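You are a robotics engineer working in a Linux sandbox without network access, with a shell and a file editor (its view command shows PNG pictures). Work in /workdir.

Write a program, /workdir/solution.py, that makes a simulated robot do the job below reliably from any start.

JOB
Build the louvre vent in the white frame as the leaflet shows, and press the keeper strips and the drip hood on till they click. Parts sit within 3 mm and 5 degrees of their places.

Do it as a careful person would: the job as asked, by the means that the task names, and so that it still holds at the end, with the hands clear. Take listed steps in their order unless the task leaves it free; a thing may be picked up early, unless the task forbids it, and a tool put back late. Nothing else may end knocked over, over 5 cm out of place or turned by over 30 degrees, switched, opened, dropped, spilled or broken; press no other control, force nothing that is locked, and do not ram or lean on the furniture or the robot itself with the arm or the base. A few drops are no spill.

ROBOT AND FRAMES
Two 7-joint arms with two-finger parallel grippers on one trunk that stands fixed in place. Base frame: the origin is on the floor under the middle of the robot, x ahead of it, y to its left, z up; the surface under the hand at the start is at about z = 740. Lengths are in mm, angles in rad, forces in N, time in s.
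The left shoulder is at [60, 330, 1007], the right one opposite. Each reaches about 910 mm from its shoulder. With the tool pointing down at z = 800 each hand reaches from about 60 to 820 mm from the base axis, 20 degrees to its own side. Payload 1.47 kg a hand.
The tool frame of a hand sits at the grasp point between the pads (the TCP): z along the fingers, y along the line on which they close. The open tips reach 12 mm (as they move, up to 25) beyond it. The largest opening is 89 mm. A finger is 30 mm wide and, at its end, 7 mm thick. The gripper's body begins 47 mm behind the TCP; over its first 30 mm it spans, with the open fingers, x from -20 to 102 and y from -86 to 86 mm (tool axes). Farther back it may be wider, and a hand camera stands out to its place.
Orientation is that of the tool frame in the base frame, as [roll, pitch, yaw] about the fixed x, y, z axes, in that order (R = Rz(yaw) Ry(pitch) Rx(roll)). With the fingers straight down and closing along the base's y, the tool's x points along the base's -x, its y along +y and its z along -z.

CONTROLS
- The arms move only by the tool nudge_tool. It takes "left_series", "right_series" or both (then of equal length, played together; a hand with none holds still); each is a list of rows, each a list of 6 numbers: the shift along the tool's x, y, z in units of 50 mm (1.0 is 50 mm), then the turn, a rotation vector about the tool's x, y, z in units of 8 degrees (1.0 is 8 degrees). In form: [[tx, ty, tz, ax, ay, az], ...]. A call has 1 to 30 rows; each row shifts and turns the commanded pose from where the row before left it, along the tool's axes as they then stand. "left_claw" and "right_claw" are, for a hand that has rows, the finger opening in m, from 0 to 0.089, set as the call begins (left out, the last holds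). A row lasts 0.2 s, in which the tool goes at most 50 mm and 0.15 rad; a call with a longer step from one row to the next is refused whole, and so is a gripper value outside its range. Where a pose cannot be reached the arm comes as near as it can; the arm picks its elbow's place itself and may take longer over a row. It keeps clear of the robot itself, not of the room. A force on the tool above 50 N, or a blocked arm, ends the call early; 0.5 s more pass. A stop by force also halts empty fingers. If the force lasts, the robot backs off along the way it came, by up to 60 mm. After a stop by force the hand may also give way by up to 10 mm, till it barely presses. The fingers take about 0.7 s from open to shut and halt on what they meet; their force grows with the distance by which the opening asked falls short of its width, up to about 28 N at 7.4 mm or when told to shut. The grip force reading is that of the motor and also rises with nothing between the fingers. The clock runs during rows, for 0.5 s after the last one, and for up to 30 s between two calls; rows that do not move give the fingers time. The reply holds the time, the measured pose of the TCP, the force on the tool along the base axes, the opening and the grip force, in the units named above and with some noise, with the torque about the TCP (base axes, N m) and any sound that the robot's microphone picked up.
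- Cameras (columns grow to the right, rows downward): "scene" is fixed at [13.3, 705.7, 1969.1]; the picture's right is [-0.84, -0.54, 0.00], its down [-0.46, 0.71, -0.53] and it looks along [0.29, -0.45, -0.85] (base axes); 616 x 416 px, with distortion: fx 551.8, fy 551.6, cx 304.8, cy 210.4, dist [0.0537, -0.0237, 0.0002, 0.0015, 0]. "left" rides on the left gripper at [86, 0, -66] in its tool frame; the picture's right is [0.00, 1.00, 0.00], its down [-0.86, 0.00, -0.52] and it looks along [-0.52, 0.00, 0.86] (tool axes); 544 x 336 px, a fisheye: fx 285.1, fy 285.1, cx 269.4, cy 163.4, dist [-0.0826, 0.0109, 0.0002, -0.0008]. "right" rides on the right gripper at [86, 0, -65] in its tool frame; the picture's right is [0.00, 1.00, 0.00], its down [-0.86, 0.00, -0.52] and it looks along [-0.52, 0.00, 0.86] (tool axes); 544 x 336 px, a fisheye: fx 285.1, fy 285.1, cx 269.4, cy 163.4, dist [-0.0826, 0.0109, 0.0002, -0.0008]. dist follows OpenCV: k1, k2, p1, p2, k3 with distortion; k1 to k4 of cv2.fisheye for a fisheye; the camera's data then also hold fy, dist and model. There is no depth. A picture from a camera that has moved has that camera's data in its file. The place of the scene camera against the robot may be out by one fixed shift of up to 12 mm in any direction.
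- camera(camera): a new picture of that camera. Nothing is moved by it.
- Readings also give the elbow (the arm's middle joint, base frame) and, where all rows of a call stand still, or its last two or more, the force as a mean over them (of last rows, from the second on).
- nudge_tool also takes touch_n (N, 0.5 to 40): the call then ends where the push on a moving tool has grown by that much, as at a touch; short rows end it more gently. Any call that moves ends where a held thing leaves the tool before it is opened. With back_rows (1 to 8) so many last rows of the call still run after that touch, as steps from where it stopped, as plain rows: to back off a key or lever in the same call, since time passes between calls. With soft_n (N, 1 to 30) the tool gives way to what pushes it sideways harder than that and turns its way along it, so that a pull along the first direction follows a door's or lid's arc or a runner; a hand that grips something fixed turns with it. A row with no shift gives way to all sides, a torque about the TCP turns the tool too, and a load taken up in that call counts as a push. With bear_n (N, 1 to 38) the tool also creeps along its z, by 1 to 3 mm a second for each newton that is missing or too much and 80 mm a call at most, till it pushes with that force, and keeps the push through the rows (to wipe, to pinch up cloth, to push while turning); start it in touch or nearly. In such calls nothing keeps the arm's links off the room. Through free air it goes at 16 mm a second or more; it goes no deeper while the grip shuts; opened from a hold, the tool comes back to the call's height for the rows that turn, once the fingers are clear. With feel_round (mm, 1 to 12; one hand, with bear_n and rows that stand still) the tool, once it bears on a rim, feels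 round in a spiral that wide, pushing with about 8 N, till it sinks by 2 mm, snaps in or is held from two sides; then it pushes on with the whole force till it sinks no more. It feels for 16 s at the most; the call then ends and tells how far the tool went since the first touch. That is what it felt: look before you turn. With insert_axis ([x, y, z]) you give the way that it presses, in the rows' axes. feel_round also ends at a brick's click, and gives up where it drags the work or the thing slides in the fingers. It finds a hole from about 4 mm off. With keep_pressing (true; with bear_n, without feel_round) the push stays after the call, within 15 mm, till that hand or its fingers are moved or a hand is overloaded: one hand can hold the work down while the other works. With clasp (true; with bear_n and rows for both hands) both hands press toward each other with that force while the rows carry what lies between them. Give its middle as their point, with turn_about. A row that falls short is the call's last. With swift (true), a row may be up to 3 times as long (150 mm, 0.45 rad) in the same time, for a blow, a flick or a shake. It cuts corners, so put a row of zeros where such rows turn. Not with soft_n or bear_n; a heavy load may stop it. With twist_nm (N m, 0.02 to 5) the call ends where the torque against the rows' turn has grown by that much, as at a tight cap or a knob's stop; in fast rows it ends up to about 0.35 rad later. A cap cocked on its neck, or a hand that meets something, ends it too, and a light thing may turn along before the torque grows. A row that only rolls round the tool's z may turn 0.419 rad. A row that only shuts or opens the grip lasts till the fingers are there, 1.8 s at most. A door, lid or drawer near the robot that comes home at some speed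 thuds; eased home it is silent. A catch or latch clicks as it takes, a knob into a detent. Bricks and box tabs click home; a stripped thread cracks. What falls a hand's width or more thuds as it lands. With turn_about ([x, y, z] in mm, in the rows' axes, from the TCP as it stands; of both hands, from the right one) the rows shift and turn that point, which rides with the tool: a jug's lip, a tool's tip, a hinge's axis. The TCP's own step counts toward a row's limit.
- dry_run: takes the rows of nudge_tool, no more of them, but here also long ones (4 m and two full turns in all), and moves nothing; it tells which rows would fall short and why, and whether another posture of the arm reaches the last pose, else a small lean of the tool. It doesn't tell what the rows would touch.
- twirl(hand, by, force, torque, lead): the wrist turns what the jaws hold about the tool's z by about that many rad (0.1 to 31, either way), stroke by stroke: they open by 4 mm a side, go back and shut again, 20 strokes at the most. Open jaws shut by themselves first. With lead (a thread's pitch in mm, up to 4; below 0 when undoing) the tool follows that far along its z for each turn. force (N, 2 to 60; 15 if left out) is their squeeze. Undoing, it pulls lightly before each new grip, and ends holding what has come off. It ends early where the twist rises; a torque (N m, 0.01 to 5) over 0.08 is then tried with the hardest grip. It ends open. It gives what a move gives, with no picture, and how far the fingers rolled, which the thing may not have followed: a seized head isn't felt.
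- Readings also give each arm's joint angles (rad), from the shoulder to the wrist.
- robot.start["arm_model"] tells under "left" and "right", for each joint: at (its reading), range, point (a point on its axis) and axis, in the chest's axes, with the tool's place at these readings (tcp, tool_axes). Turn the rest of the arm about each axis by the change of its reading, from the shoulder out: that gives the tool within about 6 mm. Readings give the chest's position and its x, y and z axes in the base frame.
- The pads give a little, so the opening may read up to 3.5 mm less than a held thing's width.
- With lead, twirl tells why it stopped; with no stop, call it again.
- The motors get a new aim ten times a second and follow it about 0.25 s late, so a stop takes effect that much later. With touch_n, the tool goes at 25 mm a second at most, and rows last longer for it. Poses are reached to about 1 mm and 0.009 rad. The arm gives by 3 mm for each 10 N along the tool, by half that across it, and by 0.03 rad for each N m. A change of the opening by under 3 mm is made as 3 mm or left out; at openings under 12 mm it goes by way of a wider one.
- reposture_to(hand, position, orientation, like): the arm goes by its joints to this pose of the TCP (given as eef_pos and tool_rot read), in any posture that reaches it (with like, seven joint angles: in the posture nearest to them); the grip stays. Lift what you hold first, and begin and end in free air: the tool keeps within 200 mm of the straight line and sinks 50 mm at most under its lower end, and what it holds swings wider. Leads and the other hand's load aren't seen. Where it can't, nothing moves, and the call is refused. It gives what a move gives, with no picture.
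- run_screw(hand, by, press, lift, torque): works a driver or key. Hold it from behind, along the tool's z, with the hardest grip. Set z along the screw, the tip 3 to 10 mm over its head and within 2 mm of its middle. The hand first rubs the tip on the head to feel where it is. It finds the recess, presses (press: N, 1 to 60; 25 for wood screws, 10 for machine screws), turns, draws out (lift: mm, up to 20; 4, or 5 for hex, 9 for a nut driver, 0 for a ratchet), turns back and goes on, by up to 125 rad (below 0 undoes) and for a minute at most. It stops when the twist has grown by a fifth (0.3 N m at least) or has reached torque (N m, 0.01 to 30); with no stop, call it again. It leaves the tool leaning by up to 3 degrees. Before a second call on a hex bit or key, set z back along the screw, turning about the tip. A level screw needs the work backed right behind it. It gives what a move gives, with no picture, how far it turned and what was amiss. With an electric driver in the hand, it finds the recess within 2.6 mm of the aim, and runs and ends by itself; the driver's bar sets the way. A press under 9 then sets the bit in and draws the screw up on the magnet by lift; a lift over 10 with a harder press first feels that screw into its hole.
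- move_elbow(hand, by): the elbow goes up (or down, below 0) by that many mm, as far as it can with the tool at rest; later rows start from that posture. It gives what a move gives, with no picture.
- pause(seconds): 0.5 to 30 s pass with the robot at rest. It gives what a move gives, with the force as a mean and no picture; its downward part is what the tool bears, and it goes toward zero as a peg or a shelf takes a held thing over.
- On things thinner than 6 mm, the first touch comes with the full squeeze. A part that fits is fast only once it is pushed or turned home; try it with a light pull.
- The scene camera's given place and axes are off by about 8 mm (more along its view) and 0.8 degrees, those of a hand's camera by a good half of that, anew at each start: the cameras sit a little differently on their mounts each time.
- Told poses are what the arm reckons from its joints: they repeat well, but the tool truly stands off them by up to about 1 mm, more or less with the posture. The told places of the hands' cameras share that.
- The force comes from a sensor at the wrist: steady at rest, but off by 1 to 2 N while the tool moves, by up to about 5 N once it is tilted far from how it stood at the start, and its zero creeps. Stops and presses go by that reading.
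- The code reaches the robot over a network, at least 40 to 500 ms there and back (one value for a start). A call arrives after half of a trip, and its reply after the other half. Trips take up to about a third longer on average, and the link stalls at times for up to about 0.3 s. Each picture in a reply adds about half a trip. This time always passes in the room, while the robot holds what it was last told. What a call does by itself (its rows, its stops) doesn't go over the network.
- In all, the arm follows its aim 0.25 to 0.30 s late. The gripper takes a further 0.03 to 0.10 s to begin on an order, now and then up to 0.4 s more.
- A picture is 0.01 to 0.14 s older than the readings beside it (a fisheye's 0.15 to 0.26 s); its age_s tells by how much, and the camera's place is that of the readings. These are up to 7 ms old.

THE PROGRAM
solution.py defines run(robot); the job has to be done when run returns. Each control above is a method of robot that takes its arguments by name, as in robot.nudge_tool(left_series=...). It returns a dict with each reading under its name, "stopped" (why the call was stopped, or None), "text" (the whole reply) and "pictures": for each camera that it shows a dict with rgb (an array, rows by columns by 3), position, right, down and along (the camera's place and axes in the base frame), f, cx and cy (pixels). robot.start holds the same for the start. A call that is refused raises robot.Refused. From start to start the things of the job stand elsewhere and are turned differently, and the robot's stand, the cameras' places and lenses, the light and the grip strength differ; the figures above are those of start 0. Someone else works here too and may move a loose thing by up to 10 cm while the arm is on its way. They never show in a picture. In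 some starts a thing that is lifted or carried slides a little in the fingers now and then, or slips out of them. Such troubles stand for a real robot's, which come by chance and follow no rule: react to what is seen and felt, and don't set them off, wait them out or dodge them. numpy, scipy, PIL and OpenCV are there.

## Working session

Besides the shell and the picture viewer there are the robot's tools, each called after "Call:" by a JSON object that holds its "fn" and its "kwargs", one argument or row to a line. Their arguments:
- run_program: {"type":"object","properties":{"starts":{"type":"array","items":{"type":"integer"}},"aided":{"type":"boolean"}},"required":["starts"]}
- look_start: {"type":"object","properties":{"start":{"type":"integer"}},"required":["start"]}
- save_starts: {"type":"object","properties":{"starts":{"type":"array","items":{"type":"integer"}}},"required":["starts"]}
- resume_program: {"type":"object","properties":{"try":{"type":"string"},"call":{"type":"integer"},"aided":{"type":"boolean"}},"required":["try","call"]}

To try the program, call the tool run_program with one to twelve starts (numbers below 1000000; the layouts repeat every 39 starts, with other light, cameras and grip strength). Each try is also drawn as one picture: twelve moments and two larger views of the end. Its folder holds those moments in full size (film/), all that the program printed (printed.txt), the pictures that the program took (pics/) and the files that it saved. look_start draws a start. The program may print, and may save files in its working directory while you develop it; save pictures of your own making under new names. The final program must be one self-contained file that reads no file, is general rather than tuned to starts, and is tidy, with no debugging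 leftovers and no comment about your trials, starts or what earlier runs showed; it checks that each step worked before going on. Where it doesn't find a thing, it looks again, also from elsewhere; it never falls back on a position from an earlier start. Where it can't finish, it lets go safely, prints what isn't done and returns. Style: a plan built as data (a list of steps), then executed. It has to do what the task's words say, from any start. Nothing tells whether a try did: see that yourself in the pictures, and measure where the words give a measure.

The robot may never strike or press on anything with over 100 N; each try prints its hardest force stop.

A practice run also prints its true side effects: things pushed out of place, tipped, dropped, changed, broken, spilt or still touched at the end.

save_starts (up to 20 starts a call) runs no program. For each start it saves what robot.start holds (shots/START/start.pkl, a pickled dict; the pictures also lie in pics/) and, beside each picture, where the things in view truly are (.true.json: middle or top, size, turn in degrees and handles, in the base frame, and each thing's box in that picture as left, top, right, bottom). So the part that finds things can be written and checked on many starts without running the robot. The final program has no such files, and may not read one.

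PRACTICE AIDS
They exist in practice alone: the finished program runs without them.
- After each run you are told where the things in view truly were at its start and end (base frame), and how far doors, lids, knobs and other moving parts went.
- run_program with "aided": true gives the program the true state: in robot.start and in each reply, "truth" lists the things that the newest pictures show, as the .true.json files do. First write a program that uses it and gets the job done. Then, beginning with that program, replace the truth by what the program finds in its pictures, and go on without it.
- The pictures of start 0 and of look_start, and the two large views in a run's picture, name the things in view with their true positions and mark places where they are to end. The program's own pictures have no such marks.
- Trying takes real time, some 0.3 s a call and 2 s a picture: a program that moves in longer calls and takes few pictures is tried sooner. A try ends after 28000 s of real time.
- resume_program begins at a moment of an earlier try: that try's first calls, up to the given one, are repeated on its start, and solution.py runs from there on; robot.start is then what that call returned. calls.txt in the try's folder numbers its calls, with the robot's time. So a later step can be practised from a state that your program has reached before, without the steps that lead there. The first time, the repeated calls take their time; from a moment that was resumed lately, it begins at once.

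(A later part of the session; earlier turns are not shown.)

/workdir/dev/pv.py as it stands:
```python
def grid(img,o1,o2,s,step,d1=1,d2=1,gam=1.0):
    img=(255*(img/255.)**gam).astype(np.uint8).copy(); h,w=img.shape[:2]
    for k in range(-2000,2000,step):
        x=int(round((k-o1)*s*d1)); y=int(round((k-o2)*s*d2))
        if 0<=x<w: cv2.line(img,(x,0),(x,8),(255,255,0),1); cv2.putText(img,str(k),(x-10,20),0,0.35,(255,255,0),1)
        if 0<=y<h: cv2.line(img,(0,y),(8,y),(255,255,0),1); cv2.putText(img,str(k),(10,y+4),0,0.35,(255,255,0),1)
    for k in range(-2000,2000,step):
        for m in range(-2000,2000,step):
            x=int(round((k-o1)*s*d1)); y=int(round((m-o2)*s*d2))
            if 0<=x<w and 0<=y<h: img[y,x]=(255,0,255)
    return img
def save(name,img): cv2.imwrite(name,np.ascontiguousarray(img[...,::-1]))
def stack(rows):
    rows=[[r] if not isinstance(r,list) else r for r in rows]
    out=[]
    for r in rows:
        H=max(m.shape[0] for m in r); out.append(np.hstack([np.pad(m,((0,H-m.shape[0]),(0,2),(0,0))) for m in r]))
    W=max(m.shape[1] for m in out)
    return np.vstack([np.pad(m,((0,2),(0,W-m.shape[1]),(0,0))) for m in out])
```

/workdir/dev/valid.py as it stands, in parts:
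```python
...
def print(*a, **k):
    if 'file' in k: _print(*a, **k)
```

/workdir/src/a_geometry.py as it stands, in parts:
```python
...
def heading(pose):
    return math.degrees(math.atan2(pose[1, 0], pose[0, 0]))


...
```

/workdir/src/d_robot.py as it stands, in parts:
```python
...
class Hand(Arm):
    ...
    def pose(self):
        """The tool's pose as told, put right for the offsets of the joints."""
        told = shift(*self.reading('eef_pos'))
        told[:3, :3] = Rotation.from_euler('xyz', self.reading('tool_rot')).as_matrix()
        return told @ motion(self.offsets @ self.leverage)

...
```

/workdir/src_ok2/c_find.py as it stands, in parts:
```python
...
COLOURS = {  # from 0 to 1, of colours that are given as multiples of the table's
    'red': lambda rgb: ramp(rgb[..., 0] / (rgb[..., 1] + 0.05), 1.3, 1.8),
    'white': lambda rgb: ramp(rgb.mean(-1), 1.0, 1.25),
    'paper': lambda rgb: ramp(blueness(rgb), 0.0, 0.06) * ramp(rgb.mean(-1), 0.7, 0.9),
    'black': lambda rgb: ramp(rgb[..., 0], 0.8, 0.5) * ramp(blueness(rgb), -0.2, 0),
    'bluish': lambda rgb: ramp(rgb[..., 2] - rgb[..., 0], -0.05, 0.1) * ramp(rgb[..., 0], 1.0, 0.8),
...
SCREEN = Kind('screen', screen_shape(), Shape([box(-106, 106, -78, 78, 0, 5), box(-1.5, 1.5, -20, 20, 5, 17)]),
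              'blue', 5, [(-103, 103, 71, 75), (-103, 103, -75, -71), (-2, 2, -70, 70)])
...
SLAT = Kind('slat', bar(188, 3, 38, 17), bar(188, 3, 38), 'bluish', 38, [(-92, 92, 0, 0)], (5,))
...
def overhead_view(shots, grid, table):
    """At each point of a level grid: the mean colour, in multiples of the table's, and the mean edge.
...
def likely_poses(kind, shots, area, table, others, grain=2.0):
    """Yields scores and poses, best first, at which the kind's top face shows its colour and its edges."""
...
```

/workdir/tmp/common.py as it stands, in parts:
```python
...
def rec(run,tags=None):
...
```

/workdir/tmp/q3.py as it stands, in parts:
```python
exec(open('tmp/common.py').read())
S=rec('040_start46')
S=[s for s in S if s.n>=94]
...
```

View /workdir/tmp/a.png

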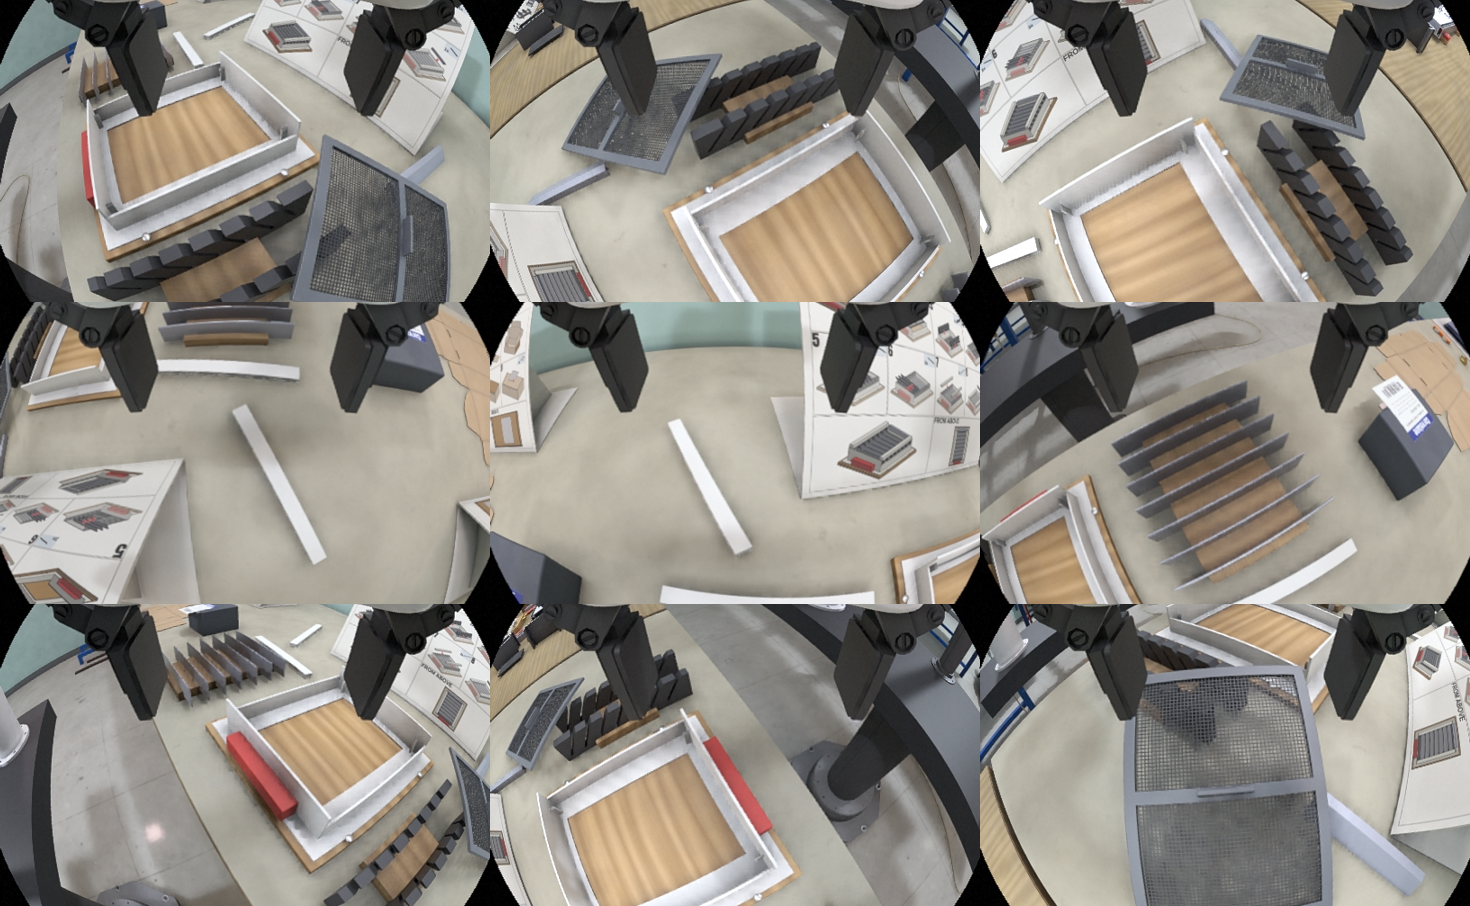

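```bash
cd /workdir && for f in runs/037*/log.txt runs/040*/log.txt; do echo $f; sed -n '/drip hood onto/,$p' $f | grep -E "plan .*\) \(|plan .*>|slid to|confirm|STOP" | cut -c1-150 | sed 's/sup \[.*\]//; s/grasp//' | head -9; done 2>/dev/null | grep -v "^runs/040_start\(77\|43\|80\|110\|46\)" | head -120
```

```text
runs/037_start41/log.txt
runs/037_start44/log.txt
513  plan (689.0 -172.0 739.2|94.9) right (0 0 26|lean 0 -0|yaw -0) (336.3 -269.9 739.2|-0.1) 3.1s
519  confirm True [-0.   0.1  0.   0. ]  0.97 166
529  slid to (367.9 -262.9 739.2|5.1) gap 12.8
529  plan (367.9 -262.9 739.2|5.1) left (0 0 26|lean 0 -0|yaw -0) (336.3 -234.9 739.2|-0.1) 4.0s
535  confirm True [ 2.22  8.15  0.   -0.42]  0.62 166
535  plan (369.4 -254.5 739.2|4.7) left (0 0 26|lean 0 -0|yaw -0) (336.3 -234.9 739.2|-0.1) 3.9s
538  confirm True [-0.05 -0.05  0.    0.  ]  0.84 166
546  slid to (338.5 -235.9 739.2|0.0) gap 25.2
551  confirm True [-2.86  0.72  0.   -0.  ]  0.86 166
runs/037_start56/log.txt
474  plan (737.3 -255.8 740.0|99.8) right (0 0 26|lean 0 -0|yaw -0) (386.4 -250.0 740.0|-0.1) 3.0s
479  confirm True [-0.   -0.56  0.   -0.  ]  0.96 166
489  slid to (396.3 -247.5 740.0|-0.1) gap 17.3
495  confirm True [-1.31  5.69  0.   -0.48]  0.34 166
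runs/037_start71/log.txt
514  plan (817.6 -28.9 740.4|75.3) right (-6 3 29|lean -40 17|yaw -25) (817.6 -28.9 740.4|75.3) 1.1s
520  confirm True [ 0.9   0.18  0.   -0.  ]  0.96 178
529  slid to (819.3 -28.7 740.4|50.6) gap 23.2
529  plan (819.3 -28.7 740.4|50.6) right (-7 0 29|lean -45 0|yaw -0) (755.4 -185.2 740.4|50.6) > (486.4 -184.7 740.4|-0.1) 1.3s
534  confirm True [-62.    -2.7    0.     4.84]  0.42 166
534  plan (782.1 -78.3 740.4|55.4) right (-0 0 30|lean -30 0|yaw -0) (755.3 -220.2 740.4|55.4) > (486.3 -219.7 740.4|-0.1) 1.4s
538  confirm True [50.22 -0.11  0.   -0.02]  0.58 166
538  plan (810.7 -37.0 740.4|55.4) right (-7 0 29|lean -45 0|yaw -0) (755.4 -185.2 740.4|55.4) > (486.4 -184.7 740.4|-0.1) 1.3s
542  confirm True [11.87  0.03  0.    0.05]  0.83 166
runs/040_start45/log.txt
467  plan (713.2 -280.4 740.2|140.7) right (0 0 26|lean -0 -0|yaw 180) (336.2 -235.3 740.2|179.9) 3.7s
473  confirm True [ 0.01 -1.46  0.    0.  ]  0.99 166
483  slid to (345.7 -233.5 740.2|179.8) gap 15.6
489  confirm True [1.4  7.87 0.   0.68]  0.43 123
492  confirm True [ 0.   -0.05  0.   -0.  ]  0.77 123
runs/040_start47/log.txt
447  plan (780.8 -324.9 739.8|-2.4) right (-0 0 30|lean -30 0|yaw -0) (336.5 -369.7 739.8|180.0) 4.2s
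453  confirm True [-0.65  0.1   0.    0.  ]  0.88 111
464  slid to (372.1 -367.0 739.8|-169.2) gap 12.1
464  plan (372.1 -367.0 739.8|-169.2) right (0 0 26|lean -0 -0|yaw 180) (336.5 -369.7 739.8|180.0) 3.9s
470  confirm False [1.96 9.35 0.   3.71]  0.35 123
479  plan (372.5 -356.1 739.8|-178.1) right (0 0 26|lean -0 -0|yaw 180) (336.5 -369.7 739.8|180.0) 4.2s
482  confirm True [ 0.5  -0.28  0.    0.  ]  0.92 123
490  slid to (339.7 -369.0 739.8|-179.9) gap 24.5
495  confirm True [-0.35  1.81  0.   -0.  ]  0.92 123
runs/040_start51/log.txt
528  plan (746.7 -200.8 740.2|-83.9) right (0 0 26|lean 0 -0|yaw -0) (655.5 -319.9 740.2|-83.9) > (386.5 -319.4 740.2|-0.1) 3.1s
534  confirm True [-1.43 -0.47  0.   -0.  ]  0.69 123
545     STOP stopped in row 1 (right hand): the force on the tool passed its limit at 50 N (the readings are from after the stop); the commanded pose 
546  slid to (397.1 -320.1 740.2|-0.5) gap 16.1
552  confirm True [-19.57   5.2    0.     0.04]  0.46 178
555  confirm True [20.55 -0.1   0.   -0.03]  0.72 166
558  confirm True [-0.97  0.03  0.    0.  ]  0.92 178
742  confirm True [2.18 1.5  0.   0.  ]  0.92 123
runs/040_start54/log.txt
444  plan (864.5 -186.4 739.3|158.8) right (7 0 29|lean 45 -0|yaw 180) (336.9 -270.0 739.3|0.0) 3.8s
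450  confirm True [ 0.45 -0.21  0.    0.  ]  0.94 166
462  slid to (340.3 -269.3 739.3|0.3) gap 24.8
468  confirm True [ 0.26  0.94  0.   -0.  ]  0.89 166
runs/040_start58/log.txt
518  plan (851.7 -291.0 740.4|-157.1) right (0 0 30|lean 30 -0|yaw 180) (436.6 -285.0 740.4|-0.0) 2.5s
523  confirm True [ 0.42  0.24  0.   -0.  ]  0.78 123
534  slid to (472.4 -286.3 740.4|-10.2) gap 10.3
534  plan (472.4 -286.3 740.4|-10.2) right (0 0 26|lean 0 -0|yaw -0) (436.6 -285.0 740.4|-0.0) 3.3s
540  confirm False [-0.01  4.99  0.   -5.17]  0.25 123
549  plan (475.7 -277.4 740.4|-19.9) right (0 0 26|lean 0 -0|yaw -0) (436.6 -285.0 740.4|-0.0) 3.3s
552  confirm True [0.19 0.32 0.   0.  ]  0.77 123
560  slid to (445.8 -283.6 740.4|-0.3) gap 16.1
566  confirm True [-0.6   7.04  0.   -0.48]  0.56 178
runs/040_start66/log.txt
487  plan (781.6 -321.0 740.4|-13.3) right (6 -0 29|lean -15 0|yaw -0) (386.9 -285.2 740.4|-0.0) 3.5s
493  confirm True [-0.34 -0.15  0.   -0.  ]  0.83 123
503  slid to (402.7 -282.2 740.4|-0.8) gap 11.6
509  confirm True [-0.47  7.47  0.    0.67]  0.50 166
512  confirm True [-0.23  0.67  0.    0.  ]  0.97 166
519     STOP stopped in row 5 (left hand): the held thing left the tool; the commanded pose is now the measured one
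537  confirm True [-0.07 -0.15  0.   -0.  ]  0.95 166
554  plan (462.6 -282.4 740.4|-7.7) right (0 0 26|lean 0 -0|yaw -0) (386.9 -250.2 740.4|-0.0) 3.4s
557  confirm True [-0.37  0.04  0.   -0.  ]  0.73 123
runs/040_start73/log.txt
469  plan (733.0 -370.7 739.7|-5.3) right (0 0 26|lean 0 -0|yaw -0) (436.8 -420.3 739.7|-0.0) 2.4s
475  confirm True [-0.07  0.53  0.   -0.  ]  0.85 123
485  slid to (446.7 -421.1 739.7|0.1) gap 16.1
491  confirm True [-1.45  5.19  0.   -0.37]  0.35 166
498     STOP stopped in row 4 (right hand): the held thing left the tool; the commanded pose is now the measured one
514  confirm True [ 0.58  0.22  0.   -0.  ]  0.86 123
548  plan (737.6 -293.2 739.7|91.9) right (-6 3 29|lean -40 17|yaw -25) (737.6 -293.2 739.7|91.9) 0.9s
553  confirm True [ 0.51  0.01  0.   -0.  ]  0.94 178
562  slid to (738.6 -292.8 739.7|67.1) gap 25.2
562  plan (738.6 -292.8 739.7|67.1) right (-6 3 29|lean -40 17|yaw -25) (738.6 -292.8 739.7|67.1) 0.9s
567  confirm True [-1.14  0.77  0.    6.5 ]  0.22 178
567  plan (737.4 -293.6 739.7|73.6) right (-6 3 29|lean -40 17|yaw -25) (737.4 -293.6 739.7|73.6) 0.9s
571  confirm True [-0.11  0.11  0.   -0.  ]  0.96 178
580  slid to (738.1 -293.1 739.7|48.6) gap 25.2
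580  plan (738.1 -293.1 739.7|48.6) right (-6 3 29|lean -40 17|yaw -25) (738.1 -293.1 739.7|48.6) 0.9s
```

```bash
cd /workdir && for r in 040_start66 040_start73; do sed -n '/drip hood onto/,$p' runs/$r/log.txt | cut -c1-190 | head -32; done; sed -n '513,522p' runs/040_start66/calls.txt;  sed -n '492,501p' runs/040_start73/calls.txt
```

```text
487 == press the drip hood onto the far wall t 877.0
487  plan (781.6 -321.0 740.4|-13.3) right grasp(6 -0 29|lean -15 0|yaw -0) (386.9 -285.2 740.4|-0.0) 3.5s
493  confirm True [-0.34 -0.15  0.   -0.  ] sup [0.85 0.85 0.45 0.43 0.45] 0.83 123
503  slid to (402.7 -282.2 740.4|-0.8) gap 11.6
503  plan (402.7 -282.2 740.4|-0.8) left grasp(-54 0 14|lean -0 -0|yaw 180) lean 0 0.5s
509  confirm True [-0.47  7.47  0.    0.67] sup [0.62 0.98 0.62 0.98 0.34] 0.50 166
509  plan (402.4 -274.8 740.4|-0.1) left grasp(-54 0 14|lean 0 -0|yaw -0) lean 0 0.5s
512  confirm True [-0.23  0.67  0.    0.  ] sup [0.97 0.4  0.62 0.44 0.62] 0.97 166
519     STOP stopped in row 5 (left hand): the held thing left the tool; the commanded pose is now the measured one
519    TROUBLE in pick_up the left hand was stopped: stopped in row 5 (left hand): the held thing left the tool; the commanded pose is now the measured one
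520 == press the drip hood onto the far wall t 959.3
532 search drip hood 3 1.2s 0.77(391.0 -266.2 740.4|-7.7) 0.38(389.2 -281.1 740.4|172.4)
532  plan (391.0 -266.2 740.4|-7.7) left grasp(-54 0 14|lean -0 -0|yaw 180) lean 0 0.8s
537  confirm True [-0.07 -0.15  0.   -0.  ] sup [0.97 0.53 0.65 0.53 0.65] 0.95 166
542    TROUBLE in pick_up the part is not in the fingers
543 == press the drip hood onto the far wall t 1003.7
554 search drip hood 3 1.0s 0.74(462.6 -282.4 740.4|-7.7) 0.33(435.3 -293.8 740.4|172.3)
554  plan (462.6 -282.4 740.4|-7.7) right grasp(0 0 26|lean 0 -0|yaw -0) (386.9 -250.2 740.4|-0.0) 3.4s
557  confirm True [-0.37  0.04  0.   -0.  ] sup [0.75 0.75 0.34 0.37 0.44] 0.73 123
565  slid to (394.7 -249.8 740.4|-0.4) gap 18.9
565  plan (394.7 -249.8 740.4|-0.4) left grasp(-54 0 14|lean -0 -0|yaw 180) lean 0 0.7s
571  confirm True [-0.73  3.78  0.   -0.06] sup [0.98 0.98 0.63 0.54 0.63] 0.45 166
578  picked gap 24.8 grip 27.8
581  measure load [ 0.63 -1.15  0.42 -3.11  0.57 -0.18] sup [0.67 0.63 0.55] frame [-0.6  -0.1  -0.11 -0.02] sup 0.92 gap 24.8
588    at [0.57 0.06 7.7 ] F [-0.9 -3.   1.4] M [-50. -60.  20.]
588  lead_in -> None [0.57 0.06 7.7 ] F [-3.7  0.   1.2]
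599     heard: snap F [-5.2  1.3 24.5]
600    bear [  0.   0. -38.] 5 [[-8, 3, 16], [-6, 1, 21], [-5, 1, 24], [-1, -1, 0]]
601   stroke 38 N short 0.8 [ 0.  -7.5 14.7]
606   stroke 0 N short -0.1 [ 0.  -7.5 14.7]
608 end: cpu 82 wall 703
469 == press the drip hood onto the far wall t 876.5
469  plan (733.0 -370.7 739.7|-5.3) right grasp(0 0 26|lean 0 -0|yaw -0) (436.8 -420.3 739.7|-0.0) 2.4s
475  confirm True [-0.07  0.53  0.   -0.  ] sup [0.86 0.86 0.38 0.33 0.38] 0.85 123
485  slid to (446.7 -421.1 739.7|0.1) gap 16.1
485  plan (446.7 -421.1 739.7|0.1) right grasp(-48 0 18|lean 30 -0|yaw 180) lean 0 0.4s
491  confirm True [-1.45  5.19  0.   -0.37] sup [0.62 0.95 0.63 0.35 0.42] 0.35 166
498     STOP stopped in row 4 (right hand): the held thing left the tool; the commanded pose is now the measured one
498    TROUBLE in pick_up the right hand was stopped: stopped in row 4 (right hand): the held thing left the tool; the commanded pose is now the measured one
499 == press the drip hood onto the far wall t 945.6
511 search drip hood 3 0.7s 0.89(441.6 -385.4 739.7|3.1) 0.41(442.5 -400.4 739.7|-176.8)
511  plan (441.6 -385.4 739.7|3.1) right grasp(-39 0 18|lean 30 -0|yaw 180) lean 0 0.4s
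514  confirm True [ 0.58  0.22  0.   -0.  ] sup [0.82 0.34 0.82 0.41 0.34] 0.86 123
522  picked gap 24.8 grip 27.9
522     REFUSED right [ 1.74 -1.   -1.55  2.07 -0.78  1.77 -2.59] -> [ 0.28  0.98  0.02  0.93  0.54  1.13 -1.49] it found no way there; nothing moved
526  measure load [ 0.27 -0.28 -7.11 -0.14  0.82  0.06] sup [0.78 0.71 0.78] frame [-0.02 -0.12  0.09 -0.07] sup 0.93 gap 24.8
531    at [-0.31 -0.27  0.42] F [-0.2 -0.1  0.5] M [-90. -20.  50.]
531  lead_in -> None [-0.31 -0.27  0.42] F [-1.2  0.3 -0.4]
543     heard: snap F [-7.5 -2.7 26.2]
544    bear [  0.   0. -38.] 6 [[-6, -2, 20], [-7, -2, 23], [-8, -3, 26], [0, 0, -1]]
545   stroke 38 N short 1.2 [ 0.  -7.5 14.7]
550   stroke 0 N short 0.5 [ 0.  -7.5 14.7]
552 end: cpu 69 wall 646
513 946.5 s nudge_tool
514 949.2 s reposture_to
515 950.5 s nudge_tool
516 953.6 s nudge_tool
517 954.7 s nudge_tool
518 956.2 s nudge_tool
519 957.9 s nudge_tool
520 959.3 s nudge_tool
521 960.3 s nudge_tool
522 963.7 s reposture_to
492 932.6 s nudge_tool
493 934.0 s nudge_tool
494 936.6 s reposture_to
495 938.2 s nudge_tool
496 941.2 s nudge_tool
497 942.5 s nudge_tool
498 944.1 s nudge_tool
499 945.6 s nudge_tool
500 947.4 s nudge_tool
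501 948.8 s nudge_tool
```

```bash
cd /workdir && export OMP_NUM_THREADS=1; cat > tmp/q4.py <<'EOF'
exec(open('tmp/common.py').read())
S=[s for s in rec('040_start46') if s.n>=94]
shots=S[:3]; others=S[0].fixed+S[0].loose
print([(t.kind.name,t.pose[:2,3].round()) for t in others if t.kind is not SLAT])
ims=[]
area=(500,960,-520,-60)
for h in (0,20,40):
    grid = np.stack(np.meshgrid(np.arange(*area[:2], 2.), np.arange(*area[2:], 2.), [745+h]), -1)[:, :, 0]
    col,ed=overhead_view(shots,grid,740)
    ims.append([np.clip(col*160,0,255).astype(np.uint8),np.repeat((COLOURS['blue'](col)*255).astype(np.uint8)[...,None],3,2),np.repeat((abs(ed)*255).clip(0,255).astype(np.uint8)[...,None],3,2)])
    for sh in shots:
        col,ed=overhead_view([sh],grid,740); ims[-1].append(np.clip(col*160,0,255).astype(np.uint8))
save('tmp/a.png',stack(ims))
for h in (0,20,40):
  for sub_ in [shots]+[[s] for s in shots]:
    k=replace(SCREEN,feet=(h,))
    print(h,len(sub_),[('%.2f'%sc,p[:2,3].round().tolist(),round(heading(p))) for sc,p in itertools.islice(likely_poses(k,sub_,area,740,[]),2)])
EOF
python3 tmp/q4.py
```

```text
[('frame', array([616., -16.])), ('leaflet', array([867.,   0.])), ('comb', array([ 581., -177.])), ('comb', array([ 581., -229.])), ('keeper strip', array([716., 248.])), ('keeper strip', array([869., 326.])), ('drip hood', array([ 867., -239.]))]
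0 3 []
0 1 [('0.12', [760.0, -250.0], 114), ('0.10', [810.0, -178.0], 24)]
0 1 [('0.14', [680.0, -232.0], 136), ('0.11', [784.0, -230.0], 48)]
0 1 [('0.12', [714.0, -230.0], 132)]
20 3 []
20 1 [('0.13', [690.0, -196.0], 134)]
20 1 [('0.14', [678.0, -222.0], 136), ('0.13', [784.0, -220.0], 48)]
20 1 [('0.10', [700.0, -224.0], 132)]
40 3 []
40 1 [('0.12', [710.0, -242.0], 114)]
40 1 [('0.15', [780.0, -208.0], 48), ('0.14', [680.0, -212.0], 134)]
40 1 []
```

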